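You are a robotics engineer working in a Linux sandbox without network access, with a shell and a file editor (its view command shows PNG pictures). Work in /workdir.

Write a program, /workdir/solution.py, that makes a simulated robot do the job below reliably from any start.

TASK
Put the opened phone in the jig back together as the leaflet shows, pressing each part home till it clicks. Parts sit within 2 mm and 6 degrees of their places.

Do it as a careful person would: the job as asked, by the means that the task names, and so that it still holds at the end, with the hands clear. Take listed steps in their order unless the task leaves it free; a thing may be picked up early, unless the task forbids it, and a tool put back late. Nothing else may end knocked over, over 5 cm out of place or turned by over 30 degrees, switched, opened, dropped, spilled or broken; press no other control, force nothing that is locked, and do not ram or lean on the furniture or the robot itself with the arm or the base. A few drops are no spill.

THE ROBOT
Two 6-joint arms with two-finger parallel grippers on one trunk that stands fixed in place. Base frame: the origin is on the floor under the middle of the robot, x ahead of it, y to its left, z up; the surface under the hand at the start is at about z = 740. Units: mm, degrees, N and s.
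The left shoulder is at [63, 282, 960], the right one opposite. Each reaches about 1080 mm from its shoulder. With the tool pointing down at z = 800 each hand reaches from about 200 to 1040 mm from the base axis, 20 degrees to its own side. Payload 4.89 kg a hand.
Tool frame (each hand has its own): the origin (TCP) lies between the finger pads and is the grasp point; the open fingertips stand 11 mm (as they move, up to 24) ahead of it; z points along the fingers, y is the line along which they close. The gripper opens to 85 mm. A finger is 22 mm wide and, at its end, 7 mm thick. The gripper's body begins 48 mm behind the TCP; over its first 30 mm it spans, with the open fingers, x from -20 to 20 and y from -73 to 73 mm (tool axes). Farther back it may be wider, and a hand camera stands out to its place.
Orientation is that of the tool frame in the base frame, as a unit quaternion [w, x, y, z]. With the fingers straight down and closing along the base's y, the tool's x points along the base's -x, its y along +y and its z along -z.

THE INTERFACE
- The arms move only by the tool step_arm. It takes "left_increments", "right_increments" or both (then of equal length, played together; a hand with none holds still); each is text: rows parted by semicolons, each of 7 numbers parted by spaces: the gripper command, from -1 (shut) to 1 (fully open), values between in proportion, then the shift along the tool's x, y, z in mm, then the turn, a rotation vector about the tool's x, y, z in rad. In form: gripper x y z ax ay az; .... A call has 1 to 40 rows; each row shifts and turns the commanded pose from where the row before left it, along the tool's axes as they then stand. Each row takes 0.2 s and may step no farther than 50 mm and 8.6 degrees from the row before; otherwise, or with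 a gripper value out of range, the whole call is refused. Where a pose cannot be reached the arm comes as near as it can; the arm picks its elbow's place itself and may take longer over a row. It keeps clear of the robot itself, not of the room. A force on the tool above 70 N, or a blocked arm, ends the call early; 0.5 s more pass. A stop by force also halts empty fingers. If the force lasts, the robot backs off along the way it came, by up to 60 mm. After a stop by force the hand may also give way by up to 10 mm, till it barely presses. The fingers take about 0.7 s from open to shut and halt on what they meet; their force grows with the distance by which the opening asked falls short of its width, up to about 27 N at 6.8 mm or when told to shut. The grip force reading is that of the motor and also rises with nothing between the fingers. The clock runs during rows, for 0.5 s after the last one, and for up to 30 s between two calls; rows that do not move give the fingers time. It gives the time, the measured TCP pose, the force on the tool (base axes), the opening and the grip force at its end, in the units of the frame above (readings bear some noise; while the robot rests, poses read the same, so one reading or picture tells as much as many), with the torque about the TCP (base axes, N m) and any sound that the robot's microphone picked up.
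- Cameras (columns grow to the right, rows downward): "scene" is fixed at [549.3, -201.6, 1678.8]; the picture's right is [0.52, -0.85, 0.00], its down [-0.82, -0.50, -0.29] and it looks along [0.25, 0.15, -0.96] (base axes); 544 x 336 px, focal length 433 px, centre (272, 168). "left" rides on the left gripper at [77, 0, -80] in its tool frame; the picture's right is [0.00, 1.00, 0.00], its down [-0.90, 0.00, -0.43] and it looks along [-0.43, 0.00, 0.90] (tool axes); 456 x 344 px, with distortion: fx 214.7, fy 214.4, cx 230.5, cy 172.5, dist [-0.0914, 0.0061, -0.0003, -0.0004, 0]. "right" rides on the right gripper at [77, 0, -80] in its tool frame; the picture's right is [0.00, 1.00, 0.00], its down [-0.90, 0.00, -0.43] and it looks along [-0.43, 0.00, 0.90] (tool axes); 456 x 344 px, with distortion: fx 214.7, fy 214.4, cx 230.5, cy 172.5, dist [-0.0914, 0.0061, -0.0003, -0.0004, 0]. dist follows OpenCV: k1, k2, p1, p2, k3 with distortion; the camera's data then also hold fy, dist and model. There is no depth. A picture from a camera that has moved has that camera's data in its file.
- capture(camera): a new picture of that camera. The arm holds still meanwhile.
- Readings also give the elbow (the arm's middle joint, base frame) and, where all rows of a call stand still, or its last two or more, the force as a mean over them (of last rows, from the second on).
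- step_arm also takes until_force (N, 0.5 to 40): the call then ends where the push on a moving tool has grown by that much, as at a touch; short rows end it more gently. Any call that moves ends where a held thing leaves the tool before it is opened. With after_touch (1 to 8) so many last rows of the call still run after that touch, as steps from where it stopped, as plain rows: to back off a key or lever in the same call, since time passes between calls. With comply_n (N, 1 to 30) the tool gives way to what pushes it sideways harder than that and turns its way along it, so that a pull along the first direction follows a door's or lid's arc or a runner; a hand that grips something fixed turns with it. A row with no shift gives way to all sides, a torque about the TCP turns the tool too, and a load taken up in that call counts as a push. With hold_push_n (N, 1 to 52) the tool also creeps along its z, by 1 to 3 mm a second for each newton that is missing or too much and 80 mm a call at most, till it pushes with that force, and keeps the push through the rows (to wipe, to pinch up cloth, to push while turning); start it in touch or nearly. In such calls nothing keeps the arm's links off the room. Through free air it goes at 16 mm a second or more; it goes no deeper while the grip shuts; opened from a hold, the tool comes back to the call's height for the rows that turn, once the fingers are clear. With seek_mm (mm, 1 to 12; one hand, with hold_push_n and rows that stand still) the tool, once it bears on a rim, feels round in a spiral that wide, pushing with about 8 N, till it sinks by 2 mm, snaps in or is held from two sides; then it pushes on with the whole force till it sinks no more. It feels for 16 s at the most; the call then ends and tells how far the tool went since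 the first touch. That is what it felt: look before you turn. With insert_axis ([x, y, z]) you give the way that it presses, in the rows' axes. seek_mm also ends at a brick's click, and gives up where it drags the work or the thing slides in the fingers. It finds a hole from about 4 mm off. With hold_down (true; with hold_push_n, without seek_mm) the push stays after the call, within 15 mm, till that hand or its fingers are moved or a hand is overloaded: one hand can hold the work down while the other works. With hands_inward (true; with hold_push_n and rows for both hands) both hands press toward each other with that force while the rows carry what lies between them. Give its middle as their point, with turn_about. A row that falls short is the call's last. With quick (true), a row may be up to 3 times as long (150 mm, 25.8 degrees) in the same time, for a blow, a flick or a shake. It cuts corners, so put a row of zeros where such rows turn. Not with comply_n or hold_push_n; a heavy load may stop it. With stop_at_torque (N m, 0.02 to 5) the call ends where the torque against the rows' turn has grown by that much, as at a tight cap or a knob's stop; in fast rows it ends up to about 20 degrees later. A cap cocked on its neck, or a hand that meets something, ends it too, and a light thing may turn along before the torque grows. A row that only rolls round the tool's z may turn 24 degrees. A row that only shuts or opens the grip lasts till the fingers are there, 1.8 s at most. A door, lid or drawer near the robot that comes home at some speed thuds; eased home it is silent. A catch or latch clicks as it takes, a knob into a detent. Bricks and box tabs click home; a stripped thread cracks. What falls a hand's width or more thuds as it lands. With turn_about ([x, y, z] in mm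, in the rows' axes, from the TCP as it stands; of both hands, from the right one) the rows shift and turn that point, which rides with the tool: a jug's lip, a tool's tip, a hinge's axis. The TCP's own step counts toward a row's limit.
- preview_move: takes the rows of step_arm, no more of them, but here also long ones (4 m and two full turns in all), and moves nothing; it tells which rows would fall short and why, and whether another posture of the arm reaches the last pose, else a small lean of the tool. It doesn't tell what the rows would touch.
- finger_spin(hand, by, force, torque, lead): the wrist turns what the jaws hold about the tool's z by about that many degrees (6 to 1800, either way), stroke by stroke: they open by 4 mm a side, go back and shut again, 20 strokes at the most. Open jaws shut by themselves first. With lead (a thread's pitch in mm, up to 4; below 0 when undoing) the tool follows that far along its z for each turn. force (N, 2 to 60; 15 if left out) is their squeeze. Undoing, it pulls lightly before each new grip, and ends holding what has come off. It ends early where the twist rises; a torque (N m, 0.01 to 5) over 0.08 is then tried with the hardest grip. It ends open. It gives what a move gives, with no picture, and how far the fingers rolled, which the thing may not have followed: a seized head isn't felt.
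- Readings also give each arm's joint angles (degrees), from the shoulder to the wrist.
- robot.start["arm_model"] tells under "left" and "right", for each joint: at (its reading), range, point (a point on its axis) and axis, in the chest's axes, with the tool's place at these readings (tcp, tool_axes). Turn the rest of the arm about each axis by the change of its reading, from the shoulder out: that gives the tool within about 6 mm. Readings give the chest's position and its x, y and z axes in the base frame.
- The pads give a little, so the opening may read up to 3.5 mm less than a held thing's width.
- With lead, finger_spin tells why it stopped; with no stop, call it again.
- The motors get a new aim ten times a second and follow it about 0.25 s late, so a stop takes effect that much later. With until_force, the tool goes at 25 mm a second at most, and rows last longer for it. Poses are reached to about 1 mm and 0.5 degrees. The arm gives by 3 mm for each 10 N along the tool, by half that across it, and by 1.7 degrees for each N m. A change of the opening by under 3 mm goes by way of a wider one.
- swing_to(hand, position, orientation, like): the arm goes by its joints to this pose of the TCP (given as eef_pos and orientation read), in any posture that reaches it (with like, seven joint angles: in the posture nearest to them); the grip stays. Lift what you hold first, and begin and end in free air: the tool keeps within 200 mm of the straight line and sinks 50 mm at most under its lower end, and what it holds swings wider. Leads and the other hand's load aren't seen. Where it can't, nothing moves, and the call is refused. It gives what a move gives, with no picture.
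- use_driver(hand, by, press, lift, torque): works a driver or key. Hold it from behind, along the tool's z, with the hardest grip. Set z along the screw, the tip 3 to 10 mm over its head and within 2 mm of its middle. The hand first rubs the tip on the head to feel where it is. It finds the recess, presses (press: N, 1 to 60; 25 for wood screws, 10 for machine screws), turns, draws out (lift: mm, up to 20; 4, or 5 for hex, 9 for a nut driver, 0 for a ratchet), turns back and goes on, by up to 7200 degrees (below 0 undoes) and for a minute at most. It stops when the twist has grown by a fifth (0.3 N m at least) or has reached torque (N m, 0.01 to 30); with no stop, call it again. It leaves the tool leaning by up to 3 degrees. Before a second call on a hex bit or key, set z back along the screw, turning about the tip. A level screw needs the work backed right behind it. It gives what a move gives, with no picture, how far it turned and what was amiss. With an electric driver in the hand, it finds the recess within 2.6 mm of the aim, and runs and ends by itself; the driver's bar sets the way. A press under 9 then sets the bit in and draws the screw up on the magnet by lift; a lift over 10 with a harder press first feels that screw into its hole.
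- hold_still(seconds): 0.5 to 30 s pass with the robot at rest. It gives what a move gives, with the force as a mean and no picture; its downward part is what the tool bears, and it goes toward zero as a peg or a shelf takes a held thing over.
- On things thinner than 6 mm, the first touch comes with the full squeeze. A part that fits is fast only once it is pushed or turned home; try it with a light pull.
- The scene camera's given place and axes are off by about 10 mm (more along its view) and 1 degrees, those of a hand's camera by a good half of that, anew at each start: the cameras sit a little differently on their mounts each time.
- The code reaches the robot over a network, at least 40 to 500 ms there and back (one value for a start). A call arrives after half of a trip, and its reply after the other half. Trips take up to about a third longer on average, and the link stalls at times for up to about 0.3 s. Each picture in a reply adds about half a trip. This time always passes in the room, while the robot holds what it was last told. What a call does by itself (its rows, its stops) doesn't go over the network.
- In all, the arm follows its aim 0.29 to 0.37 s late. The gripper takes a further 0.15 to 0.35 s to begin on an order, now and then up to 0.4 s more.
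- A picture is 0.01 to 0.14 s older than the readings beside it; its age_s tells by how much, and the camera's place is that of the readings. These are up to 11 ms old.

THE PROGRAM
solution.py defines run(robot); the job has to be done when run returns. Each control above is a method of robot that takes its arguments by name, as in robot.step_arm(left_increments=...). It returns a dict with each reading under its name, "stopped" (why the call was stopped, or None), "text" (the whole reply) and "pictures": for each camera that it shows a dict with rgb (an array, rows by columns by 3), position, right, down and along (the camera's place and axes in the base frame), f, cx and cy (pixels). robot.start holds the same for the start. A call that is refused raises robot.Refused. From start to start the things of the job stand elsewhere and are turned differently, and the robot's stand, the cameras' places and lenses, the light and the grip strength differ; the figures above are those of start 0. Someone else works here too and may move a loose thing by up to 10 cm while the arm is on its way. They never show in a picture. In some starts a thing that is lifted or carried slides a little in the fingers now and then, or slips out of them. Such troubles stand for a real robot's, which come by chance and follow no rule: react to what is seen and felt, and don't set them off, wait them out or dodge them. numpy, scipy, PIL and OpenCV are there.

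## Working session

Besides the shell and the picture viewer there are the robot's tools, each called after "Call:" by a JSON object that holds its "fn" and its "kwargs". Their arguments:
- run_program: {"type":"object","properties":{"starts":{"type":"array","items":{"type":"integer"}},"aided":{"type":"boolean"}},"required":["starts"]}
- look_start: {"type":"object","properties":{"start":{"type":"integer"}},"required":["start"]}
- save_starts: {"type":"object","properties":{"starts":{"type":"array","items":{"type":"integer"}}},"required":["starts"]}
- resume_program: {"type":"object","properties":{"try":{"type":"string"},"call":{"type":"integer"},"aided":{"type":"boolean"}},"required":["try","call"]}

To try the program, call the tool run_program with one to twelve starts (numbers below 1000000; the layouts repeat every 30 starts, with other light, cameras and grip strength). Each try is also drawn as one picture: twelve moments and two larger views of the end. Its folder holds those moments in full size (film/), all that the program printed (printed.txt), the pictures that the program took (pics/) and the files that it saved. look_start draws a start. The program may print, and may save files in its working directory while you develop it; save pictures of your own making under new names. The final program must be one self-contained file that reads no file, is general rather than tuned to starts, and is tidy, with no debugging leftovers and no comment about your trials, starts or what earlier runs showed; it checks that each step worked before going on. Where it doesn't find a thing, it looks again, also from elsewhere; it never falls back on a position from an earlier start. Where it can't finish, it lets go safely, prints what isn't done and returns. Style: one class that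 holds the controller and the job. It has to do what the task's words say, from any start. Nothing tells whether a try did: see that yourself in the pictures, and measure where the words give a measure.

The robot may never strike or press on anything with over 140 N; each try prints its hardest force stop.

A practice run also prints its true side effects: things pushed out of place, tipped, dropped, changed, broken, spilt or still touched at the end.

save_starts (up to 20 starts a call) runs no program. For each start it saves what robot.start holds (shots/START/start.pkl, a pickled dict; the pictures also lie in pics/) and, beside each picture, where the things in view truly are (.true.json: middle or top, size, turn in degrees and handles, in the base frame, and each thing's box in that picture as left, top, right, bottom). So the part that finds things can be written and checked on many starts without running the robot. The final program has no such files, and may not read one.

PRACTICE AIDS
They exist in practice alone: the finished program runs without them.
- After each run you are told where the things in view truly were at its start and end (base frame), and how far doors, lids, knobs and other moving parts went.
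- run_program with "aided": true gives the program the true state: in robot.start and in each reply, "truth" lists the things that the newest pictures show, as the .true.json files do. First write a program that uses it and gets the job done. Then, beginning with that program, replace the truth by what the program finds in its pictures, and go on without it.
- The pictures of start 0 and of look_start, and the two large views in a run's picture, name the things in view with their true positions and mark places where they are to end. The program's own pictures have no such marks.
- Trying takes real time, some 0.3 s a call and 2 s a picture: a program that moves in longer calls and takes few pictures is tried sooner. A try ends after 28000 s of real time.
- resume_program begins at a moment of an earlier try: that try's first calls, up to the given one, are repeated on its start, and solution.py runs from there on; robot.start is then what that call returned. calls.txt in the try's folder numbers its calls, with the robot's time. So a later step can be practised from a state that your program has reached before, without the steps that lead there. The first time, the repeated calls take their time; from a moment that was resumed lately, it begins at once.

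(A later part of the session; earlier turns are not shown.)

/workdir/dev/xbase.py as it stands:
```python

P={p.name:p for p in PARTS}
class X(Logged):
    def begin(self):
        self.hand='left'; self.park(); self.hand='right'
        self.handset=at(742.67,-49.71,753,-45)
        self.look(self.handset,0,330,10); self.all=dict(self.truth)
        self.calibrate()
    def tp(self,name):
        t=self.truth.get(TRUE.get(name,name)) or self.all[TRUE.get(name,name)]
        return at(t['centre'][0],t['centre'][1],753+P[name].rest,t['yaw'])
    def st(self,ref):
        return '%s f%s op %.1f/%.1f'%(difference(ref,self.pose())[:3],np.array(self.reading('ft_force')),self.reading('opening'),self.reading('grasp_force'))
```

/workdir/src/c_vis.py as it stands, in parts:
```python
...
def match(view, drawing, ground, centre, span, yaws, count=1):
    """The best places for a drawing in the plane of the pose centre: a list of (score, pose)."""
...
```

Call:
{"fn": "run_program", "kwargs": {"starts": [1,2,3,4,5,8,17,0], "aided": true}}

```text
start 1: the program crashed; ended at 1064 s after 716 calls; force stops 0; side effects: none; picture: runs/021_start1/film.png
truly, at the start (base frame, mm): earpiece middle [620.0, 113.0, 755.0], turned -28.0 degrees; small camera middle [642.0, 162.0, 755.0], turned -28.0 degrees; green port board middle [899.0, -220.0, 755.0], turned -44.0 degrees; blue main board middle [517.0, 57.0, 754.0], turned 62.0 degrees; large shield can middle [564.0, -5.0, 753.0], turned -28.0 degrees; small shield can middle [591.0, 51.0, 753.0], turned -28.0 degrees; large camera middle [594.0, 196.0, 755.0], turned -28.0 degrees; sim card middle [958.0, -163.0, 753.0], turned -44.0 degrees; grey camera cover middle [558.0, 140.0, 752.0], turned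 -28.0 degrees; black loudspeaker middle [856.0, -178.0, 753.0], turned -44.0 degrees; orange-tipped battery middle [819.0, -259.0, 756.0], turned 136.0 degrees; teal back cover middle [847.0, 16.0, 758.0], turned -44.0 degrees; blue parts rest middle [567.0, 97.0, 746.0], turned -28.0 degrees; open handset middle [742.0, -50.0, 754.0], turned -45.0 degrees; phone leaflet middle [988.0, 137.0, 873.0], turned -48.0 degrees; blue parts rest middle [879.0, -198.0, 746.0], turned -44.0 degrees
truly, at the end (base frame, mm): earpiece middle [620.0, 113.0, 755.0], turned -27.0 degrees; small camera middle [642.0, 163.0, 755.0], turned -27.0 degrees; green port board middle [899.0, -220.0, 755.0], turned -44.0 degrees; blue main board middle [517.0, 57.0, 754.0], turned 63.0 degrees; large shield can middle [564.0, -4.0, 753.0], turned -28.0 degrees; small shield can middle [591.0, 51.0, 753.0], turned -28.0 degrees; large camera middle [594.0, 196.0, 755.0], turned -28.0 degrees; sim card middle [958.0, -163.0, 753.0], turned -44.0 degrees; grey camera cover middle [558.0, 140.0, 752.0], turned -28.0 degrees; black loudspeaker middle [856.0, -178.0, 753.0], turned -44.0 degrees; orange-tipped battery middle [819.0, -259.0, 756.0], turned 136.0 degrees; teal back cover middle [847.0, 16.0, 758.0], turned -44.0 degrees; blue parts rest middle [879.0, -198.0, 746.0], turned -44.0 degrees; charger board middle [967.0, -313.0, 757.0], turned -45.0 degrees; black parts rest middle [1039.0, -276.0, 746.0], turned -45.0 degrees; red contact strip middle [1045.0, -270.0, 753.0], turned 45.0 degrees
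 2.0 move [-1.  0.] dyaw 0.0 end 0 0.0
  measured m0.72 q0.93 sunk 0.0 g0 [231.3   -9.95   1.04   0.58] true [0.07 0.54 0.52] tilt 0 z [0. 3.]
CYC port board | regripnow 3.3 1 lean 0 e [ 0.25 -0.22 -0.4 ] op 14.2 11.2 tilt 2 3.0 move [0. 1.] dyaw 0.0 end 0 0.0
CYC port board | regripnow 4.2 2 lean 0 e [-0.39  0.34 -0.31] op 38.1 10.6 tilt 2 2.0 move [0. 0.] dyaw 0.0 end 0 0.0
CYC port board | regripnow 3.3 2 lean 0 e [-0.54  0.   -0.31] op 37.9 10.5 tilt 2 2.0 move [ 0. -1.] dyaw 0.0 end 0 0.0
CYC port board | light 3.3 2 lean 0 e [ 1.02  0.14 -0.81] op 38.0 5.6 tilt 0 3.0 move [0. 0.] dyaw 0.0 end 0 0.0
CYC port board | regripnow 4.2 0 lean 0 e [-0.49 -0.07  0.1 ] op 13.9 11.4 tilt 2 2.0 move [0. 0.] dyaw 1.0 end 0 0.0
CYC port board | regrip 3.3 2 lean 0 e [ 0.17 -0.09 -0.21] op 37.7 5.7 tilt 1 3.0 move [0. 0.] dyaw 0.0 end 0 0.0
CYC port board | regripnow 4.2 1 lean 0 e [ 0.14 -0.35  0.5 ] op 13.9 11.0 tilt 2 2.0 move [1. 0.] dyaw 1.0 end 0 0.0
CYC port board | light 3.3 1 lean 0 e [-1.21 -0.56  0.1 ] op 14.2 5.3 tilt 0 3.0 move [ 0. -1.] dyaw -1.0 end 0 0.0
CYC port board | light 3.3 2 lean 0 e [ 0.31  0.71 -0.51] op 38.3 5.2 tilt 0 3.0 move [0. 0.] dyaw 0.0 end 0 0.0
CYC port board | light 3.3 2 lean 0 e [ 0.59 -0.1   0.19] op 38.1 6.0 tilt 0 2.0 move [0. 0.] dyaw 1.0 end 0 0.0
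CYC port board | light 3.3 2 lean 0 e [0.25 0.4  0.09] op 38.1 3.8 tilt 4 2.0 move [0. 0.] dyaw 0.0 end 0 0.0
CYC port board | regripnow 3.3 1 lean 0 e [ 0.35 -0.03  0.4 ] op 13.8 13.7 tilt 0 2.0 move [1. 0.] dyaw -1.0 end 0 0.0
CYC port board | regripnow 3.3 0 lean 0 e [-0.07 -0.35 -0.3 ] op 13.9 11.2 tilt 4 3.0 move [-1.  0.] dyaw 0.0 end 0 0.0
CYC port board | regrip 3.3 0 lean 0 e [-0.08 -0.35  0.3 ] op 13.9 7.8 tilt 1 2.0 move [0. 0.] dyaw 0.0 end 0 0.0
CYC port board | regrip 4.2 1 lean 0 e [ 0.21 -0.14 -0.  ] op 14.1 5.8 tilt 2 2.0 move [0. 0.] dyaw 1.0 end 0 0.0
Traceback (most recent call last):
  File "solution.py", line 880, in run
    part=P[name]; j.truth={}; j.look(j.tp(name),yaw_of(H)+90,135,24)
                                     ~~~~^^^^^^
  File "solution.py", line 872, in tp
    t=self.truth.get(TRUE.get(name,name)) or self.all[TRUE.get(name,name)]
                                             ~~~~~~~~^^^^^^^^^^^^^^^^^^^^^
KeyError: 'coin motor'

start 2: the program crashed; ended at 1056 s after 688 calls; force stops 0; side effects: none; picture: runs/021_start2/film.png
truly, at the start (base frame, mm): earpiece middle [615.0, 88.0, 755.0], turned -67.0 degrees; small camera middle [663.0, 113.0, 755.0], turned -67.0 degrees; green port board middle [943.0, -195.0, 755.0], turned -42.0 degrees; blue main board middle [501.0, 111.0, 754.0], turned 23.0 degrees; large shield can middle [497.0, 33.0, 753.0], turned -67.0 degrees; small shield can middle [553.0, 59.0, 753.0], turned -67.0 degrees; large camera middle [648.0, 169.0, 755.0], turned -67.0 degrees; sim card middle [1000.0, -135.0, 753.0], turned -42.0 degrees; grey camera cover middle [585.0, 149.0, 752.0], turned -67.0 degrees; black loudspeaker middle [899.0, -154.0, 753.0], turned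 -42.0 degrees; orange-tipped battery middle [866.0, -236.0, 756.0], turned 138.0 degrees; teal back cover middle [855.0, 4.0, 758.0], turned -52.0 degrees; blue parts rest middle [565.0, 110.0, 746.0], turned -67.0 degrees; open handset middle [742.0, -50.0, 754.0], turned -45.0 degrees; blue parts rest middle [922.0, -173.0, 746.0], turned -42.0 degrees; charger board middle [967.0, -313.0, 757.0], turned -45.0 degrees
truly, at the end (base frame, mm): green port board middle [944.0, -194.0, 755.0], turned -42.0 degrees; blue main board middle [501.0, 111.0, 754.0], turned 23.0 degrees; large shield can middle [497.0, 33.0, 753.0], turned -67.0 degrees; small shield can middle [554.0, 59.0, 753.0], turned -67.0 degrees; sim card middle [1000.0, -135.0, 753.0], turned -42.0 degrees; grey camera cover middle [585.0, 149.0, 752.0], turned -67.0 degrees; black loudspeaker middle [899.0, -154.0, 753.0], turned -42.0 degrees; orange-tipped battery middle [866.0, -236.0, 756.0], turned 138.0 degrees; teal back cover middle [855.0, 4.0, 758.0], turned -52.0 degrees; blue parts rest middle [922.0, -173.0, 746.0], turned -42.0 degrees; charger board middle [967.0, -313.0, 757.0], turned -45.0 degrees; red contact strip middle [1045.0, -270.0, 753.0], turned 45.0 degrees; black parts rest middle [1039.0, -276.0, 746.0], turned -45.0 degrees; yellow contact strip middle [1078.0, -238.0, 753.0], turned 45.0 degrees; blue button cap middle [1029.0, -331.0, 756.0], turned -45.0 degrees; black contact strip middle [1110.0, -205.0, 753.0], turned 45.0 degrees
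 13.9 10.9 tilt 2 3.0 move [0. 0.] dyaw 0.0 end 0 0.0
  measured m0.73 q0.94 sunk 0.1 g0 [244.39  40.19   0.88   2.75] true [-0.03 -0.98  0.34] tilt 0 z [0. 3.]
CYC port board | regrip 4.2 0 lean 0 e [ 0.36 -0.11  0.15] op 14.2 4.4 tilt 0 2.0 move [0. 0.] dyaw 1.0 end 0 0.0
CYC port board | regrip 4.2 2 lean 0 e [-0.46  0.11  0.54] op 38.0 4.0 tilt 0 2.0 move [0. 0.] dyaw 1.0 end 0 0.0
CYC port board | now 4.2 2 lean 0 e [ 0.27  0.64 -0.26] op 38.0 12.4 tilt 2 3.0 move [0. 0.] dyaw 0.0 end 0 0.0
CYC port board | regrip 4.2 0 lean 0 e [ 0.07  0.07 -0.55] op 14.0 4.0 tilt 2 3.0 move [0. 0.] dyaw 0.0 end 0 0.0
CYC port board | regrip 4.2 2 lean 0 e [-0.25  0.17 -0.16] op 38.1 3.7 tilt 2 2.0 move [0. 0.] dyaw 0.0 end 0 0.0
CYC port board | regrip 4.2 2 lean 0 e [ 0.51 -0.22  0.04] op 38.0 3.7 tilt 0 2.0 move [0. 0.] dyaw -1.0 end 0 0.0
CYC port board | regripnow 4.2 0 lean 0 e [ 0.29  0.27 -0.25] op 14.1 12.8 tilt 2 2.0 move [1. 0.] dyaw 0.0 end 0 0.0
CYC port board | light 3.3 2 lean 0 e [-0.15 -0.68  0.14] op 37.5 4.7 tilt 4 2.0 move [ 0. -1.] dyaw 0.0 end 0 0.0
CYC port board | regrip 4.2 1 lean 0 e [ 0.05 -0.2   0.35] op 13.8 3.8 tilt 0 3.0 move [0. 0.] dyaw -1.0 end 0 0.0
CYC port board | now 4.2 0 lean 0 e [-0.08 -0.35  0.35] op 14.5 11.4 tilt 1 2.0 move [0. 0.] dyaw 1.0 end 0 0.0
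CYC port board | light 4.2 2 lean 0 e [-0.1   0.3  -0.06] op 38.1 4.8 tilt 2 2.0 move [1. 0.] dyaw -1.0 end 0 0.0
CYC port board | regripnow 3.3 0 lean 0 e [-1.02 -0.95 -0.05] op 14.1 10.0 tilt 5 7.0 move [0. 0.] dyaw -1.0 end 0 0.0
CYC port board | now 3.3 0 lean 0 e [ 0.5   0.19 -0.35] op 13.7 11.0 tilt 0 3.0 move [0. 0.] dyaw 0.0 end 0 0.0
CYC port board | now 4.2 2 lean 0 e [-0.17  0.38 -0.16] op 37.9 9.3 tilt 2 3.0 move [ 0. -1.] dyaw -1.0 end 0 0.0
CYC port board | regripnow 4.2 0 lean 0 e [-0.42  0.01 -0.15] op 14.2 10.9 tilt 2 2.0 move [0. 0.] dyaw 0.0 end 0 0.0
Traceback (most recent call last):
  File "solution.py", line 880, in run
    part=P[name]; j.truth={}; j.look(j.tp(name),yaw_of(H)+90,135,24)
                                     ~~~~^^^^^^
  File "solution.py", line 872, in tp
    t=self.truth.get(TRUE.get(name,name)) or self.all[TRUE.get(name,name)]
                                             ~~~~~~~~^^^^^^^^^^^^^^^^^^^^^
KeyError: 'coin motor'

start 3: the program crashed; ended at 1184 s after 696 calls; force stops 0; side effects: none; picture: runs/021_start3/film.png
truly, at the start (base frame, mm): earpiece middle [640.0, 119.0, 755.0], turned -38.0 degrees; small camera middle [669.0, 164.0, 755.0], turned -38.0 degrees; green port board middle [907.0, -208.0, 755.0], turned -32.0 degrees; blue main board middle [528.0, 83.0, 754.0], turned 52.0 degrees; large shield can middle [563.0, 14.0, 753.0], turned -38.0 degrees; small shield can middle [599.0, 64.0, 753.0], turned -38.0 degrees; large camera middle [629.0, 206.0, 755.0], turned -38.0 degrees; sim card middle [952.0, -140.0, 753.0], turned -32.0 degrees; grey camera cover middle [583.0, 158.0, 752.0], turned -38.0 degrees; black loudspeaker middle [856.0, -176.0, 753.0], turned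 -32.0 degrees; orange-tipped battery middle [837.0, -263.0, 756.0], turned 148.0 degrees; teal back cover middle [789.0, 63.0, 758.0], turned -38.0 degrees; blue parts rest middle [585.0, 114.0, 746.0], turned -38.0 degrees; blue parts rest middle [789.0, 63.0, 749.0], turned -38.0 degrees; phone leaflet middle [981.0, 127.0, 873.0], turned -45.0 degrees; blue parts rest middle [882.0, -191.0, 746.0], turned -32.0 degrees
truly, at the end (base frame, mm): earpiece middle [639.0, 120.0, 755.0], turned -39.0 degrees; small camera middle [670.0, 164.0, 755.0], turned -38.0 degrees; green port board middle [907.0, -208.0, 755.0], turned -33.0 degrees; blue main board middle [528.0, 83.0, 754.0], turned 52.0 degrees; large shield can middle [563.0, 14.0, 753.0], turned -38.0 degrees; small shield can middle [599.0, 64.0, 753.0], turned -38.0 degrees; large camera middle [628.0, 206.0, 755.0], turned -38.0 degrees; sim card middle [952.0, -140.0, 753.0], turned -32.0 degrees; grey camera cover middle [583.0, 158.0, 752.0], turned -38.0 degrees; black loudspeaker middle [856.0, -176.0, 753.0], turned -32.0 degrees; orange-tipped battery middle [837.0, -263.0, 756.0], turned 148.0 degrees; teal back cover middle [789.0, 63.0, 758.0], turned -38.0 degrees; blue parts rest middle [882.0, -191.0, 746.0], turned -32.0 degrees; charger board middle [967.0, -313.0, 757.0], turned -45.0 degrees; black parts rest middle [1039.0, -276.0, 746.0], turned -45.0 degrees; red contact strip middle [1045.0, -270.0, 753.0], turned 45.0 degrees
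4.2 12.0 tilt 1 2.0 move [0. 0.] dyaw -2.0 end 0 0.0
  measured m0.73 q0.95 sunk 0.2 g0 [228.28   4.37   0.87  13.03] true [ 0.05  0.2  -0.02] tilt 0 z [0. 3.]
CYC port board | light 3.3 0 lean 0 e [-0.06 -0.21  0.58] op 13.9 7.9 tilt 4 2.0 move [0. 0.] dyaw -1.0 end 0 0.0
CYC port board | light 4.2 1 lean 0 e [ 0.2  -0.36  0.48] op 14.0 7.9 tilt 2 2.0 move [0. 0.] dyaw -1.0 end 0 0.0
CYC port board | regripnow 4.2 1 lean 0 e [-0.1   0.28  0.28] op 14.0 11.6 tilt 2 2.0 move [0. 0.] dyaw 1.0 end 0 0.0
CYC port board | now 3.3 0 lean 0 e [ 0.16 -0.25 -0.32] op 14.0 11.5 tilt 6 3.0 move [0. 1.] dyaw 0.0 end 0 0.0
CYC port board | regripnow 4.2 1 lean 0 e [ 0.24  0.26 -0.22] op 13.9 10.8 tilt 2 3.0 move [0. 0.] dyaw 0.0 end 0 0.0
CYC port board | regripnow 4.2 1 lean 0 e [ 0.32  0.31 -0.62] op 13.8 11.3 tilt 1 3.0 move [0. 0.] dyaw -1.0 end 0 0.0
CYC port board | now 4.2 1 lean 0 e [-0.32  0.25  0.78] op 14.1 12.6 tilt 2 2.0 move [0. 0.] dyaw 0.0 end 0 0.0
CYC port board | regripnow 4.2 2 lean 0 e [-0.2  -0.35 -0.42] op 37.9 11.6 tilt 3 3.0 move [0. 1.] dyaw 0.0 end 0 0.0
CYC port board | light 4.2 2 lean 0 e [ 0.38 -0.34  0.28] op 37.6 3.8 tilt 8 2.0 move [ 0. -1.] dyaw -1.0 end 0 0.0
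CYC port board | regrip 3.3 1 lean 0 e [ 0.75  0.57 -0.12] op 14.1 4.1 tilt 6 3.0 move [0. 1.] dyaw 0.0 end 0 0.0
CYC port board | regrip 3.3 1 lean 0 e [0.27 0.39 0.08] op 13.9 4.3 tilt 5 3.0 move [0. 0.] dyaw 0.0 end 0 0.0
CYC port board | regrip 3.3 1 lean 0 e [ 0.19 -0.24 -0.22] op 14.1 5.9 tilt 1 3.0 move [0. 1.] dyaw 1.0 end 0 0.0
CYC port board | now 4.2 1 lean 0 e [-0.1   0.17 -0.32] op 14.2 11.2 tilt 2 3.0 move [0. 0.] dyaw 0.0 end 0 0.0
CYC port board | now 3.3 0 lean 0 e [ 0.69 -1.1   0.38] op 14.0 12.6 tilt 5 2.0 move [ 0. -1.] dyaw 0.0 end 0 0.0
CYC port board | regrip 3.3 0 lean 0 e [ 0.13 -0.39  0.18] op 13.9 4.0 tilt 6 2.0 move [0. 0.] dyaw -1.0 end 0 0.0
Traceback (most recent call last):
  File "solution.py", line 880, in run
    part=P[name]; j.truth={}; j.look(j.tp(name),yaw_of(H)+90,135,24)
                                     ~~~~^^^^^^
  File "solution.py", line 872, in tp
    t=self.truth.get(TRUE.get(name,name)) or self.all[TRUE.get(name,name)]
                                             ~~~~~~~~^^^^^^^^^^^^^^^^^^^^^
KeyError: 'coin motor'

start 4: the program crashed; ended at 884 s after 631 calls; force stops 0; side effects: none; picture: runs/021_start4/film.png
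truly, at the start (base frame, mm): earpiece middle [650.0, 111.0, 755.0], turned -60.0 degrees; green port board middle [942.0, -193.0, 755.0], turned -53.0 degrees; blue main board middle [533.0, 119.0, 754.0], turned 30.0 degrees; large shield can middle [540.0, 42.0, 753.0], turned -60.0 degrees; small shield can middle [592.0, 75.0, 753.0], turned -60.0 degrees; large camera middle [672.0, 196.0, 755.0], turned -60.0 degrees; sim card middle [1009.0, -145.0, 753.0], turned -53.0 degrees; grey camera cover middle [612.0, 168.0, 752.0], turned -60.0 degrees; black loudspeaker middle [906.0, -145.0, 753.0], turned -53.0 degrees; orange-tipped battery middle [857.0, -218.0, 756.0], turned 127.0 degrees; teal back cover middle [830.0, 51.0, 758.0], turned -41.0 degrees; blue parts rest middle [597.0, 126.0, 746.0], turned -60.0 degrees; open handset middle [742.0, -50.0, 754.0], turned -45.0 degrees; blue parts rest middle [830.0, 51.0, 749.0], turned -41.0 degrees
truly, at the end (base frame, mm): earpiece middle [650.0, 112.0, 755.0], turned -59.0 degrees; coin motor middle [972.0, -96.0, 755.0], turned -53.0 degrees; green port board middle [941.0, -194.0, 755.0], turned -53.0 degrees; blue main board middle [533.0, 119.0, 754.0], turned 30.0 degrees; large shield can middle [540.0, 42.0, 753.0], turned -60.0 degrees; small shield can middle [592.0, 75.0, 753.0], turned -60.0 degrees; large camera middle [672.0, 196.0, 755.0], turned -60.0 degrees; sim card middle [1009.0, -145.0, 753.0], turned -53.0 degrees; grey camera cover middle [612.0, 168.0, 752.0], turned -60.0 degrees; black loudspeaker middle [906.0, -145.0, 753.0], turned -53.0 degrees; orange-tipped battery middle [857.0, -218.0, 756.0], turned 127.0 degrees; teal back cover middle [830.0, 51.0, 758.0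], turned -41.0 degrees; blue parts rest middle [925.0, -167.0, 746.0], turned -53.0 degrees; charger board middle [967.0, -313.0, 757.0], turned -45.0 degrees; red contact strip middle [1045.0, -270.0, 753.0], turned 45.0 degrees; black parts rest middle [1039.0, -276.0, 746.0], turned -45.0 degrees
14.0 11.8 tilt 3 3.0 move [0. 1.] dyaw 1.0 end 0 0.0
  measured m0.72 q0.97 sunk 1.9 g0 [241.85  39.7    0.94  -8.44] true [0.52 0.24 0.48] tilt 0 z [0. 3.]
CYC port board | now 3.3 1 lean 0 e [-0.48  0.47  0.45] op 13.9 11.8 tilt 1 2.0 move [0. 0.] dyaw -1.0 end 0 0.0
CYC port board | regrip 3.3 1 lean 0 e [ 0.   -0.11 -0.05] op 14.3 4.2 tilt 3 3.0 move [0. 0.] dyaw 1.0 end 0 0.0
CYC port board | regrip 3.3 1 lean 0 e [ 0.24  0.34 -0.05] op 13.9 4.9 tilt 3 2.0 move [0. 0.] dyaw 0.0 end 0 0.0
CYC port board | light 4.2 0 lean 0 e [-0.48 -0.14  0.45] op 14.1 6.4 tilt 15 1.0 move [ 0. -1.] dyaw -1.0 end 0 0.0
CYC port board | regripnow 4.2 0 lean 0 e [ 0.   -0.   -0.35] op 13.9 11.1 tilt 4 3.0 move [0. 0.] dyaw 0.0 end 0 0.0
CYC port board | regrip 3.3 0 lean 0 e [-0.12  0.34  0.65] op 14.0 5.0 tilt 4 2.0 move [0. 0.] dyaw 0.0 end 0 0.0
CYC port board | regripnow 3.3 2 lean 0 e [0.   0.49 0.25] op 38.0 11.7 tilt 2 2.0 move [-1. -1.] dyaw 0.0 end 0 0.0
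CYC port board | regripnow 3.3 2 lean 0 e [-0.32 -0.27 -0.35] op 38.1 11.3 tilt 1 3.0 move [0. 0.] dyaw 0.0 end 0 0.0
CYC port board | light 4.2 0 lean 0 e [0.   0.5  0.15] op 13.6 6.0 tilt 3 2.0 move [0. 0.] dyaw 0.0 end 0 0.0
CYC port board | light 4.2 0 lean 0 e [-0.8  -0.9   0.35] op 14.0 7.3 tilt 4 2.0 move [0. 0.] dyaw -2.0 end 0 0.0
CYC port board | regripnow 4.2 1 lean 0 e [-0.05 -0.31 -0.25] op 14.2 10.9 tilt 3 3.0 move [-1.  1.] dyaw 1.0 end 0 0.0
CYC port board | now 3.3 1 lean 0 e [ 0.06  0.1  -0.35] op 13.7 7.4 tilt 6 3.0 move [0. 1.] dyaw 0.0 end 0 0.0
CYC port board | regrip 4.2 2 lean 0 e [-0.4  -0.21 -0.05] op 38.1 4.6 tilt 2 3.0 move [0. 0.] dyaw 0.0 end 0 0.0
CYC port board | light 4.2 1 lean 0 e [-0.5   0.02  0.05] op 13.7 4.1 tilt 18 2.0 move [-1.  1.] dyaw 0.0 end 0 0.0
CYC port board | now 3.3 2 lean 0 e [ 0.36 -0.03 -0.05] op 37.5 6.9 tilt 13 2.0 move [ 0. -1.] dyaw 1.0 end 0 0.0
Traceback (most recent call last):
  File "solution.py", line 880, in run
    part=P[name]; j.truth={}; j.look(j.tp(name),yaw_of(H)+90,135,24)
                                     ~~~~^^^^^^
  File "solution.py", line 872, in tp
    t=self.truth.get(TRUE.get(name,name)) or self.all[TRUE.get(name,name)]
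                                             ~~~~~~~~^^^^^^^^^^^^^^^^^^^^^
KeyError: 'coin motor'

start 5: the program crashed; ended at 820 s after 570 calls; force stops 0; side effects: none; picture: runs/021_start5/film.png
truly, at the start (base frame, mm): earpiece middle [597.0, 72.0, 755.0], turned -29.0 degrees; green port board middle [901.0, -211.0, 755.0], turned -49.0 degrees; blue main board middle [493.0, 19.0, 754.0], turned 61.0 degrees; large shield can middle [538.0, -44.0, 753.0], turned -29.0 degrees; small shield can middle [566.0, 12.0, 753.0], turned -29.0 degrees; large camera middle [573.0, 156.0, 755.0], turned -29.0 degrees; sim card middle [964.0, -159.0, 753.0], turned -49.0 degrees; grey camera cover middle [536.0, 101.0, 752.0], turned -29.0 degrees; black loudspeaker middle [861.0, -165.0, 753.0], turned -49.0 degrees; orange-tipped battery middle [818.0, -242.0, 756.0], turned 131.0 degrees; teal back cover middle [858.0, 39.0, 758.0], turned -43.0 degrees; blue parts rest middle [544.0, 58.0, 746.0], turned -29.0 degrees; phone leaflet middle [945.0, 188.0, 873.0], turned -43.0 degrees; blue parts rest middle [882.0, -187.0, 746.0], turned -49.0 degrees; open handset middle [742.0, -50.0, 754.0], turned -45.0 degrees; charger board middle [967.0, -313.0, 757.0], turned -45.0 degrees
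truly, at the end (base frame, mm): earpiece middle [598.0, 71.0, 755.0], turned -28.0 degrees; coin motor middle [924.0, -112.0, 755.0], turned -49.0 degrees; green port board middle [900.0, -211.0, 755.0], turned -50.0 degrees; blue main board middle [493.0, 19.0, 754.0], turned 61.0 degrees; large shield can middle [538.0, -44.0, 753.0], turned -29.0 degrees; small shield can middle [566.0, 12.0, 753.0], turned -29.0 degrees; large camera middle [573.0, 156.0, 755.0], turned -29.0 degrees; sim card middle [964.0, -159.0, 753.0], turned -49.0 degrees; grey camera cover middle [536.0, 101.0, 752.0], turned -29.0 degrees; black loudspeaker middle [861.0, -165.0, 753.0], turned -49.0 degrees; orange-tipped battery middle [818.0, -242.0, 756.0], turned 131.0 degrees; teal back cover middle [858.0, 39.0, 758.0], turned -43.0 degrees; blue parts rest middle [882.0, -187.0, 746.0], turned -49.0 degrees; charger board middle [967.0, -313.0, 757.0], turned -45.0 degrees; black parts rest middle [1039.0, -276.0, 746.0], turned -45.0 degrees; red contact strip middle [1045.0, -270.0, 753.0], turned 45.0 degrees
 14.0 8.6 tilt 2 2.0 move [0. 0.] dyaw 0.0 end 0 0.0
   STOPPED stopped in row 3 (right hand): the held thing left the tool; the commanded pose is now the measured one
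CYC port board | light 3.3 1 lean 0 e [ 0.19 -0.03 -0.21] op 14.0 2.6 tilt 4 0.0 move [1. 0.] dyaw 0.0 end 0 0.0
CYC port board | regripnow 3.3 2 lean 0 e [ 0.1   0.22 -0.42] op 37.9 6.2 tilt 1 3.0 move [0. 0.] dyaw 1.0 end 0 0.0
CYC port board | now 4.2 1 lean 0 e [ 0.13 -0.13 -0.01] op 14.2 7.4 tilt 3 2.0 move [0. 0.] dyaw 0.0 end 0 0.0
CYC port board | now 3.3 2 lean 0 e [ 0.58 -0.4  -0.32] op 37.8 6.9 tilt 4 2.0 move [0. 0.] dyaw 0.0 end 0 0.0
CYC port board | light 3.3 2 lean 0 e [ 0.5  -0.39  0.18] op 37.9 4.7 tilt 5 2.0 move [0. 0.] dyaw 0.0 end 0 0.0
CYC port board | now 3.3 0 lean 0 e [ 0.03 -0.42 -0.01] op 14.3 7.0 tilt 2 3.0 move [-1.  1.] dyaw 0.0 end 0 0.0
CYC port board | now 4.2 2 lean 0 e [ 0.49 -0.19  0.28] op 38.2 6.7 tilt 1 2.0 move [1. 0.] dyaw -1.0 end 0 0.0
CYC port board | regripnow 3.3 0 lean 0 e [ 0.43 -0.1  -0.41] op 14.0 7.2 tilt 1 3.0 move [-1.  0.] dyaw 0.0 end 0 0.0
CYC port board | now 3.3 1 lean 0 e [-0.25  0.08  0.09] op 13.9 6.4 tilt 4 2.0 move [0. 0.] dyaw 0.0 end 0 0.0
   STOPPED stopped in row 2 (right hand): the held thing left the tool; the commanded pose is now the measured one
CYC port board | regripnow 3.3 2 lean 0 e [-0.32  0.23  0.68] op 38.1 6.9 tilt 12 -1.0 move [0. 0.] dyaw 1.0 end 3 0.0
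CYC port board | light 4.2 0 lean 0 e [ 0.39  0.73 -0.41] op 14.0 4.1 tilt 3 3.0 move [1. 0.] dyaw -1.0 end 0 0.0
CYC port board | regrip 4.2 1 lean 0 e [0.11 0.04 0.69] op 13.9 2.8 tilt 2 2.0 move [0. 0.] dyaw 1.0 end 0 0.0
CYC port board | regripnow 4.2 0 lean 0 e [ 0.15 -0.13  0.09] op 14.1 6.6 tilt 3 3.0 move [0. 0.] dyaw 0.0 end 0 0.0
CYC port board | regripnow 4.2 2 lean 0 e [-0.23  0.03 -0.22] op 37.8 6.4 tilt 1 2.0 move [0. 0.] dyaw 0.0 end 0 0.0
Traceback (most recent call last):
  File "solution.py", line 880, in run
    part=P[name]; j.truth={}; j.look(j.tp(name),yaw_of(H)+90,135,24)
                                     ~~~~^^^^^^
  File "solution.py", line 872, in tp
    t=self.truth.get(TRUE.get(name,name)) or self.all[TRUE.get(name,name)]
                                             ~~~~~~~~^^^^^^^^^^^^^^^^^^^^^
KeyError: 'coin motor'

start 8: the program crashed; ended at 836 s after 610 calls; force stops 0; side effects: none; picture: runs/021_start8/film.png
truly, at the start (base frame, mm): earpiece middle [623.0, 74.0, 755.0], turned -70.0 degrees; small camera middle [673.0, 96.0, 755.0], turned -70.0 degrees; green port board middle [918.0, -191.0, 755.0], turned -55.0 degrees; blue main board middle [510.0, 103.0, 754.0], turned 20.0 degrees; large shield can middle [502.0, 26.0, 753.0], turned -70.0 degrees; small shield can middle [560.0, 49.0, 753.0], turned -70.0 degrees; large camera middle [660.0, 154.0, 755.0], turned -70.0 degrees; sim card middle [986.0, -145.0, 753.0], turned -55.0 degrees; grey camera cover middle [596.0, 137.0, 752.0], turned -70.0 degrees; black loudspeaker middle [883.0, -141.0, 753.0], turned -55.0 degrees; orange-tipped battery middle [832.0, -213.0, 756.0], turned 125.0 degrees; teal back cover middle [811.0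, 37.0, 758.0], turned -37.0 degrees; phone leaflet middle [907.0, 231.0, 873.0], turned -48.0 degrees; blue parts rest middle [574.0, 99.0, 746.0], turned -70.0 degrees; open handset middle [742.0, -50.0, 754.0], turned -45.0 degrees; blue parts rest middle [811.0, 37.0, 749.0], turned -37.0 degrees
truly, at the end (base frame, mm): earpiece middle [623.0, 75.0, 755.0], turned -69.0 degrees; green port board middle [918.0, -190.0, 755.0], turned -55.0 degrees; blue main board middle [510.0, 103.0, 754.0], turned 20.0 degrees; large shield can middle [502.0, 26.0, 753.0], turned -70.0 degrees; small shield can middle [560.0, 49.0, 753.0], turned -70.0 degrees; large camera middle [660.0, 154.0, 755.0], turned -70.0 degrees; sim card middle [986.0, -145.0, 753.0], turned -55.0 degrees; grey camera cover middle [596.0, 137.0, 752.0], turned -70.0 degrees; black loudspeaker middle [883.0, -141.0, 753.0], turned -55.0 degrees; orange-tipped battery middle [832.0, -213.0, 756.0], turned 125.0 degrees; teal back cover middle [811.0, 37.0, 758.0], turned -37.0 degrees; blue parts rest middle [902.0, -165.0, 746.0], turned -55.0 degrees; charger board middle [967.0, -313.0, 757.0], turned -45.0 degrees; black parts rest middle [1039.0, -276.0, 746.0], turned -45.0 degrees; red contact strip middle [1045.0, -270.0, 753.0], turned 45.0 degrees; yellow contact strip middle [1078.0, -238.0, 753.0], turned 45.0 degrees
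.0 tilt 2 3.0 move [0. 0.] dyaw 1.0 end 0 0.0
  measured m0.73 q0.95 sunk 0.1 g0 [223.5   24.95   0.99 -10.1 ] true [ 0.8  -0.35  0.24] tilt 0 z [0. 3.]
CYC port board | regripnow 4.2 1 lean 0 e [-0.53 -0.44 -0.67] op 13.9 11.8 tilt 0 3.0 move [0. 0.] dyaw -1.0 end 0 0.0
CYC port board | light 3.3 1 lean 0 e [ 0.34 -0.21  0.43] op 14.0 5.9 tilt 5 2.0 move [0. 0.] dyaw -1.0 end 0 0.0
CYC port board | regripnow 3.3 1 lean 0 e [ 0.23 -0.38  0.43] op 13.8 11.6 tilt 2 2.0 move [0. 1.] dyaw 1.0 end 0 0.0
CYC port board | light 3.3 1 lean 0 e [0.41 0.46 0.13] op 14.0 5.7 tilt 6 2.0 move [ 0. -1.] dyaw 0.0 end 0 0.0
CYC port board | light 3.3 2 lean 0 e [-0.21 -0.37 -0.17] op 38.3 4.8 tilt 2 2.0 move [-1. -1.] dyaw -1.0 end 0 0.0
CYC port board | regrip 4.2 0 lean 0 e [ 0.19  0.11 -0.37] op 13.8 6.4 tilt 2 3.0 move [0. 0.] dyaw -1.0 end 0 0.0
CYC port board | regripnow 3.3 2 lean 0 e [-0.45  0.57  0.33] op 38.2 11.2 tilt 0 3.0 move [0. 0.] dyaw 0.0 end 0 0.0
CYC port board | now 4.2 0 lean 0 e [-0.19  0.25  0.03] op 14.0 11.3 tilt 3 2.0 move [1. 0.] dyaw 0.0 end 0 0.0
CYC port board | regrip 3.3 0 lean 0 e [ 0.28  0.05 -0.17] op 14.0 6.4 tilt 4 3.0 move [0. 0.] dyaw 0.0 end 0 0.0
CYC port board | light 3.3 0 lean 0 e [-0.29 -0.41 -0.07] op 14.0 5.1 tilt 4 3.0 move [0. 1.] dyaw 0.0 end 0 0.0
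CYC port board | now 4.2 1 lean 0 e [ 0.57  0.23 -0.47] op 14.1 11.4 tilt 2 3.0 move [0. 0.] dyaw 0.0 end 0 0.0
CYC port board | regripnow 4.2 0 lean 0 e [-0.39 -0.21  0.13] op 14.5 10.9 tilt 2 2.0 move [0. 0.] dyaw 0.0 end 0 0.0
CYC port board | regripnow 4.2 2 lean 0 e [ 0.43 -0.33  0.23] op 38.1 11.1 tilt 2 2.0 move [-1.  0.] dyaw 0.0 end 0 0.0
CYC port board | light 3.3 2 lean 0 e [-0.21 -0.37  0.43] op 38.1 4.4 tilt 2 2.0 move [0. 0.] dyaw 0.0 end 0 0.0
CYC port board | regrip 4.2 1 lean 0 e [-0.33 -0.36  0.23] op 13.9 6.6 tilt 3 2.0 move [0. 0.] dyaw 0.0 end 0 0.0
Traceback (most recent call last):
  File "solution.py", line 880, in run
    part=P[name]; j.truth={}; j.look(j.tp(name),yaw_of(H)+90,135,24)
                                     ~~~~^^^^^^
  File "solution.py", line 872, in tp
    t=self.truth.get(TRUE.get(name,name)) or self.all[TRUE.get(name,name)]
                                             ~~~~~~~~^^^^^^^^^^^^^^^^^^^^^
KeyError: 'coin motor'

start 17: the program crashed; ended at 868 s after 607 calls; force stops 0; side effects: none; picture: runs/021_start17/film.png
truly, at the start (base frame, mm): earpiece middle [710.0, 131.0, 755.0], turned -62.0 degrees; green port board middle [879.0, -220.0, 755.0], turned -36.0 degrees; blue main board middle [594.0, 144.0, 754.0], turned 28.0 degrees; large shield can middle [597.0, 66.0, 753.0], turned -62.0 degrees; small shield can middle [651.0, 97.0, 753.0], turned -62.0 degrees; large camera middle [735.0, 215.0, 755.0], turned -62.0 degrees; sim card middle [930.0, -156.0, 753.0], turned -36.0 degrees; grey camera cover middle [674.0, 189.0, 752.0], turned -62.0 degrees; black loudspeaker middle [831.0, -185.0, 753.0], turned -36.0 degrees; orange-tipped battery middle [806.0, -269.0, 756.0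], turned 144.0 degrees; teal back cover middle [914.0, 1.0, 758.0], turned -42.0 degrees; blue parts rest middle [657.0, 149.0, 746.0], turned -62.0 degrees; open handset middle [742.0, -50.0, 754.0], turned -45.0 degrees
truly, at the end (base frame, mm): earpiece middle [709.0, 131.0, 755.0], turned -62.0 degrees; coin motor middle [880.0, -119.0, 755.0], turned -36.0 degrees; green port board middle [880.0, -220.0, 755.0], turned -37.0 degrees; blue main board middle [593.0, 144.0, 754.0], turned 28.0 degrees; large shield can middle [597.0, 66.0, 753.0], turned -62.0 degrees; small shield can middle [651.0, 97.0, 753.0], turned -62.0 degrees; large camera middle [735.0, 215.0, 755.0], turned -62.0 degrees; sim card middle [930.0, -156.0, 753.0], turned -36.0 degrees; grey camera cover middle [674.0, 189.0, 752.0], turned -62.0 degrees; black loudspeaker middle [831.0, -185.0, 753.0], turned -36.0 degrees; orange-tipped battery middle [806.0, -269.0, 756.0], turned 144.0 degrees; teal back cover middle [914.0, 1.0, 758.0], turned -42.0 degrees; blue parts rest middle [856.0, -201.0, 746.0], turned -36.0 degrees; charger board middle [967.0, -313.0, 757.0], turned -45.0 degrees; black parts rest middle [1039.0, -276.0, 746.0], turned -45.0 degrees; red contact strip middle [1045.0, -270.0, 753.0], turned 45.0 degrees
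 3.0 move [-1.  0.] dyaw 0.0 end 0 0.0
  measured m0.71 q0.93 sunk -1.7 g0 [217.72 -23.86   1.16   8.55] true [-0.58  0.13  0.46] tilt 0 z [0. 3.]
CYC port board | regrip 4.2 0 lean 0 e [ 0.58 -0.21  0.42] op 14.1 7.1 tilt 5 2.0 move [0. 1.] dyaw 0.0 end 0 0.0
CYC port board | now 3.3 1 lean 0 e [-0.02 -0.03 -0.28] op 14.1 13.2 tilt 1 2.0 move [-1.  0.] dyaw 0.0 end 0 0.0
CYC port board | light 4.2 1 lean 0 e [-0.09  0.41 -0.18] op 13.5 5.0 tilt 13 3.0 move [-1.  1.] dyaw -1.0 end 0 0.0
CYC port board | regrip 4.2 2 lean 0 e [-0.14  0.51 -0.08] op 37.9 6.5 tilt 1 3.0 move [0. 0.] dyaw 1.0 end 0 0.0
CYC port board | light 4.2 1 lean 0 e [ 0.21 -0.36 -0.38] op 14.3 8.1 tilt 2 3.0 move [0. 0.] dyaw -1.0 end 0 0.0
CYC port board | light 4.2 2 lean 0 e [ 0.06 -0.09  0.42] op 38.1 8.0 tilt 0 2.0 move [0. 0.] dyaw -1.0 end 0 0.0
CYC port board | regrip 4.2 0 lean 0 e [-0.04  0.72  0.02] op 14.1 7.5 tilt 2 2.0 move [0. 0.] dyaw 0.0 end 0 0.0
CYC port board | regrip 4.2 2 lean 0 e [-0.04  0.27 -0.08] op 38.0 6.4 tilt 1 2.0 move [ 0. -1.] dyaw -1.0 end 0 0.0
CYC port board | regripnow 3.3 0 lean 0 e [-0.48 -0.36 -0.28] op 14.1 12.8 tilt 5 2.0 move [-1.  0.] dyaw 0.0 end 0 0.0
CYC port board | regripnow 3.3 1 lean 0 e [-0.04  0.2  -0.38] op 14.5 12.3 tilt 1 3.0 move [0. 0.] dyaw 0.0 end 0 0.0
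CYC port board | regripnow 3.3 0 lean 0 e [0.38 0.16 0.42] op 14.2 13.3 tilt 0 2.0 move [0. 0.] dyaw 1.0 end 0 0.0
CYC port board | regripnow 3.3 0 lean 0 e [-0.38 -0.15 -0.18] op 13.8 13.0 tilt 2 2.0 move [-1.  0.] dyaw 0.0 end 0 0.0
CYC port board | light 4.2 2 lean 0 e [-0.04  0.27  0.22] op 38.2 7.2 tilt 2 2.0 move [0. 0.] dyaw -1.0 end 0 0.0
CYC port board | regrip 4.2 2 lean 0 e [-0.02  0.35 -0.48] op 38.2 4.7 tilt 2 3.0 move [ 0. -1.] dyaw 1.0 end 0 0.0
CYC port board | light 4.2 2 lean 0 e [-0.62  0.21 -0.28] op 37.8 7.0 tilt 1 3.0 move [0. 0.] dyaw 0.0 end 0 0.0
Traceback (most recent call last):
  File "solution.py", line 880, in run
    part=P[name]; j.truth={}; j.look(j.tp(name),yaw_of(H)+90,135,24)
                                     ~~~~^^^^^^
  File "solution.py", line 872, in tp
    t=self.truth.get(TRUE.get(name,name)) or self.all[TRUE.get(name,name)]
                                             ~~~~~~~~^^^^^^^^^^^^^^^^^^^^^
KeyError: 'coin motor'

start 0: the program crashed; ended at 942 s after 519 calls; force stops 0; side effects: none; picture: runs/021_start0/film.png
truly, at the start (base frame, mm): earpiece middle [708.0, 107.0, 755.0], turned -47.0 degrees; green port board middle [933.0, -166.0, 755.0], turned -43.0 degrees; blue main board middle [592.0, 90.0, 754.0], turned 43.0 degrees; large shield can middle [615.0, 16.0, 753.0], turned -47.0 degrees; small shield can middle [659.0, 59.0, 753.0], turned -47.0 degrees; large camera middle [711.0, 195.0, 755.0], turned -47.0 degrees; sim card middle [991.0, -108.0, 753.0], turned -43.0 degrees; grey camera cover middle [659.0, 154.0, 752.0], turned -47.0 degrees; black loudspeaker middle [890.0, -125.0, 753.0], turned -43.0 degrees; orange-tipped battery middle [855.0, -206.0, 756.0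], turned 137.0 degrees; teal back cover middle [840.0, 30.0, 758.0], turned -36.0 degrees; open handset middle [742.0, -50.0, 754.0], turned -45.0 degrees; blue parts rest middle [653.0, 111.0, 746.0], turned -47.0 degrees; phone leaflet middle [959.0, 162.0, 873.0], turned -40.0 degrees; blue parts rest middle [913.0, -144.0, 746.0], turned -43.0 degrees; blue parts rest middle [840.0, 30.0, 749.0], turned -36.0 degrees
truly, at the end (base frame, mm): earpiece middle [708.0, 107.0, 755.0], turned -48.0 degrees; green port board middle [933.0, -166.0, 755.0], turned -43.0 degrees; blue main board middle [592.0, 90.0, 754.0], turned 43.0 degrees; large shield can middle [615.0, 16.0, 753.0], turned -47.0 degrees; small shield can middle [659.0, 59.0, 753.0], turned -47.0 degrees; large camera middle [711.0, 195.0, 755.0], turned -47.0 degrees; sim card middle [991.0, -108.0, 753.0], turned -43.0 degrees; grey camera cover middle [659.0, 154.0, 752.0], turned -47.0 degrees; black loudspeaker middle [890.0, -125.0, 753.0], turned -43.0 degrees; orange-tipped battery middle [855.0, -206.0, 756.0], turned 137.0 degrees; teal back cover middle [840.0, 30.0, 758.0], turned -36.0 degrees; blue parts rest middle [913.0, -144.0, 746.0], turned -43.0 degrees; charger board middle [967.0, -313.0, 757.0], turned -45.0 degrees; red contact strip middle [1045.0, -270.0, 753.0], turned 45.0 degrees; black parts rest middle [1039.0, -276.0, 746.0], turned -45.0 degrees; yellow contact strip middle [1078.0, -238.0, 753.0], turned 45.0 degrees
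.9 5.6 tilt 2 3.0 move [0. 0.] dyaw 0.0 end 0 0.0
  measured m0.71 q0.88 sunk 1.7 g0 [217.23  52.23   0.93   1.7 ] true [-0.42 -0.11  0.2 ] tilt 0 z [0. 3.]
CYC port board | light 4.2 2 lean 0 e [0.4  0.31 0.23] op 38.1 4.7 tilt 3 3.0 move [-1.  1.] dyaw -1.0 end 0 0.0
CYC port board | light 4.2 0 lean 0 e [-0.07 -0.21 -0.27] op 13.9 4.7 tilt 2 3.0 move [1. 0.] dyaw 0.0 end 0 0.0
CYC port board | regripnow 4.2 1 lean 0 e [-0.06  0.39  0.23] op 13.8 11.0 tilt 1 3.0 move [0. 0.] dyaw 0.0 end 0 0.0
CYC port board | regrip 3.3 2 lean 0 e [0.33 0.66 0.63] op 38.0 5.4 tilt 3 1.0 move [0. 0.] dyaw 0.0 end 0 0.0
CYC port board | light 3.3 2 lean 0 e [-0.45  0.47  0.13] op 37.8 5.3 tilt 3 2.0 move [-1.  0.] dyaw -1.0 end 0 0.0
CYC port board | regrip 3.3 1 lean 0 e [-0.22 -0.44  0.33] op 14.1 7.3 tilt 0 2.0 move [0. 0.] dyaw 0.0 end 0 0.0
CYC port board | regripnow 3.3 0 lean 0 e [-0.26  0.58  0.13] op 13.8 9.8 tilt 2 3.0 move [0. 0.] dyaw 0.0 end 0 0.0
CYC port board | regripnow 3.3 1 lean 0 e [-0.42  0.33  0.03] op 13.8 10.6 tilt 2 2.0 move [-1.  0.] dyaw 0.0 end 0 0.0
CYC port board | light 4.2 2 lean 0 e [ 0.26  0.45 -0.07] op 38.1 3.7 tilt 3 2.0 move [0. 0.] dyaw -1.0 end 0 0.0
CYC port board | regripnow 4.2 0 lean 0 e [-0.34  0.5   0.13] op 14.0 10.3 tilt 2 2.0 move [0. 0.] dyaw 0.0 end 0 0.0
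CYC port board | light 4.2 1 lean 0 e [ 0.27 -0.12 -0.07] op 13.7 4.8 tilt 3 3.0 move [0. 0.] dyaw -1.0 end 0 0.0
CYC port board | regrip 4.2 2 lean 0 e [ 0.45 -0.1  -0.07] op 38.0 5.6 tilt 1 3.0 move [1. 0.] dyaw 0.0 end 0 0.0
CYC port board | light 3.3 1 lean 0 e [-0.37 -0.31 -0.17] op 14.0 5.5 tilt 2 4.0 move [0. 0.] dyaw 0.0 end 0 0.0
CYC port board | regrip 4.2 2 lean 0 e [0.32 0.24 0.13] op 38.0 4.9 tilt 0 2.0 move [0. 0.] dyaw 0.0 end 0 0.0
CYC port board | regripnow 3.3 1 lean 0 e [ 0.06 -0.18  0.03] op 13.8 11.5 tilt 0 3.0 move [0. 0.] dyaw 0.0 end 0 0.0
Traceback (most recent call last):
  File "solution.py", line 880, in run
    part=P[name]; j.truth={}; j.look(j.tp(name),yaw_of(H)+90,135,24)
                                     ~~~~^^^^^^
  File "solution.py", line 872, in tp
    t=self.truth.get(TRUE.get(name,name)) or self.all[TRUE.get(name,name)]
                                             ~~~~~~~~^^^^^^^^^^^^^^^^^^^^^
KeyError: 'coin motor'
```

```bash
cd /workdir; cat >> dev/xbase.py <<'E'
def guarded(f):
    def run(robot):
        import traceback
        try: f(robot)
        except Exception: traceback.print_exc(file=__import__('sys').stdout)
        print('\n'*3000+'end')
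    return run
E
python3 - <<'E'
import re,glob,numpy as np
np.set_printoptions(suppress=True,precision=2,linewidth=190)
D={}
for f in sorted(glob.glob('/workdir/runs/021_*/printed.txt')):
    L=open(f).read().split('\n'); print(f.split('/')[-2],[l[10:140] for l in L if 'calibrated right' in l],sum('left the tool' in l for l in L),sum(l.startswith('CYC') for l in L))
    for i,l in enumerate(L):
        if 'left the tool' in l: print('      ',L[i+1][:150])
        m=re.match(r'CYC (.*) \| (\w+) (\S+) (\d) .*op (\S+) (\S+) tilt (\d+) (\S+) move \[(.*)\] dyaw (\S+) end (\d+) (\S+)',l)
        if m and 'left the tool' not in L[i-1]:
            row=[float(m[6]),int(m[7]),np.hypot(*map(float,m[9].split())),abs(float(m[10])),int(m[11])>4]
            D.setdefault((m[1],m[2]),[]).append(row); D.setdefault((m[1],'~d'+m[3]),[]).append(row)
            if m[1]=='port board': D.setdefault((m[1],'~g'+m[4]),[]).append(row)
for k in sorted(D):
    v=np.array(D[k],float); print('%-13s %-10s'%k,len(v),'F %.1f/%.0f tilt %.1f p90 %.0f max %.0f | move %.2f max %.1f | dyaw %.2f max %.0f | fell %d'%(v[:,0].mean(),v[:,0].max(),v[:,1].mean(),np.percentile(v[:,1],90),v[:,1].max(),v[:,2].mean(),v[:,2].max(),v[:,3].mean(),v[:,3].max(),v[:,4].sum()))
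E
```

```text
021_start0 [' right [ 4.48 -0.49 -2.9 ] [-0.11 -0.06  0.64] sd 0.13 8 [0.7  0.54 0.11] handset [ 0.09 -0.12  0.1   0.1 ] t 39.7'] 0 29
021_start1 [' right [-1.92 -2.33  6.8 ] [ 0.54 -0.43 -0.04] sd 0.21 8 [0.78 0.49 0.16] handset [-0.39 -0.04  0.04 -0.1 ] t 35.3'] 0 35
021_start17 [' right [-0.57 -1.06  5.45] [0.14 0.23 0.11] sd 0.19 8 [0.93 0.25 0.09] handset [-0.31 -0.15 -0.01 -0.01] t 32.7'] 0 35
021_start2 [' right [-4.23  1.87  5.79] [-0.01 -0.44 -0.37] sd 0.16 8 [0.87 0.55 0.21] handset [-0.09  0.12  0.15 -0.1 ] t 35.8'] 0 35
021_start3 [' right [1.81 4.15 1.41] [0.31 0.11 0.47] sd 0.15 8 [-0.04  0.97  0.33] handset [-0.15 -0.29  0.21 -0.  ] t 39.5'] 0 35
021_start4 [' right [-5.38  0.76  8.65] [0.57 0.63 0.07] sd 0.18 8 [ 1.32 -0.23  0.19] handset [-0.16 -0.06  0.08 -0.04] t 33.6'] 0 35
021_start5 [' right [-4.96  2.08  6.64] [-0.13 -0.2   0.91] sd 0.18 8 [-0.99 -0.43  0.18] handset [-0.21  0.07  0.21 -0.21] t 33.9'] 2 35
       CYC port board | light 3.3 1 lean 0 e [ 0.19 -0.03 -0.21] op 14.0 2.6 tilt 4 0.0 move [1. 0.] dyaw 0.0 end 0 0.0
       CYC port board | regripnow 3.3 2 lean 0 e [-0.32  0.23  0.68] op 38.1 6.9 tilt 12 -1.0 move [0. 0.] dyaw 1.0 end 3 0.0
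021_start8 [' right [4.14 1.11 3.28] [-0.45 -0.31 -0.41] sd 0.22 8 [-0.83 -0.8   0.14] handset [-0.4   0.14  0.15 -0.14] t 32.4'] 0 35
earpiece      light      18 F 6.4/9 tilt 2.6 p90 5 max 6 | move 0.22 max 1.0 | dyaw 1.22 max 11 | fell 0
earpiece      now        25 F 10.7/14 tilt 1.6 p90 2 max 4 | move 0.14 max 1.4 | dyaw 0.80 max 4 | fell 0
earpiece      regrip     14 F 6.2/9 tilt 2.0 p90 3 max 4 | move 0.29 max 1.0 | dyaw 0.64 max 2 | fell 0
earpiece      regripnow  23 F 11.1/15 tilt 1.7 p90 3 max 4 | move 0.32 max 1.4 | dyaw 0.43 max 2 | fell 0
earpiece      ~d3.3      49 F 9.0/13 tilt 1.8 p90 3 max 6 | move 0.09 max 1.4 | dyaw 0.80 max 11 | fell 0
earpiece      ~d4.2      31 F 9.2/15 tilt 2.1 p90 3 max 6 | move 0.46 max 1.4 | dyaw 0.71 max 4 | fell 0
port board    light      32 F 5.5/8 tilt 3.9 p90 8 max 18 | move 0.49 max 1.4 | dyaw 0.62 max 2 | fell 0
port board    now        19 F 9.9/13 tilt 3.2 p90 6 max 13 | move 0.50 max 1.4 | dyaw 0.26 max 1 | fell 0
port board    regrip     30 F 5.2/8 tilt 2.1 p90 5 max 6 | move 0.20 max 1.0 | dyaw 0.43 max 1 | fell 0
port board    regripnow  37 F 10.8/14 tilt 1.9 p90 3 max 5 | move 0.43 max 1.4 | dyaw 0.30 max 1 | fell 0
port board    ~d3.3      55 F 8.0/14 tilt 2.8 p90 6 max 13 | move 0.46 max 1.4 | dyaw 0.29 max 1 | fell 0
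port board    ~d4.2      63 F 7.7/13 tilt 2.7 p90 4 max 18 | move 0.34 max 1.4 | dyaw 0.52 max 2 | fell 0
port board    ~g0        37 F 8.6/13 tilt 3.1 p90 5 max 15 | move 0.39 max 1.4 | dyaw 0.32 max 2 | fell 0
port board    ~g1        40 F 8.3/14 tilt 2.9 p90 6 max 18 | move 0.38 max 1.4 | dyaw 0.47 max 1 | fell 0
port board    ~g2        41 F 6.6/12 tilt 2.1 p90 4 max 13 | move 0.42 max 1.4 | dyaw 0.44 max 1 | fell 0
small camera  light      17 F 11.7/31 tilt 2.2 p90 4 max 6 | move 0.26 max 1.4 | dyaw 0.88 max 3 | fell 0
small camera  now        17 F 17.9/33 tilt 2.6 p90 5 max 11 | move 0.06 max 1.0 | dyaw 0.76 max 4 | fell 0
small camera  regrip     18 F 11.4/33 tilt 1.5 p90 3 max 7 | move 0.27 max 1.4 | dyaw 1.11 max 6 | fell 0
small camera  regripnow  22 F 21.0/33 tilt 1.1 p90 2 max 3 | move 0.25 max 2.2 | dyaw 0.50 max 2 | fell 1
small camera  ~d3.3      32 F 16.2/33 tilt 1.5 p90 3 max 4 | move 0.03 max 1.0 | dyaw 0.69 max 3 | fell 0
small camera  ~d4.2      42 F 15.5/33 tilt 2.0 p90 6 max 11 | move 0.35 max 2.2 | dyaw 0.88 max 6 | fell 1
```

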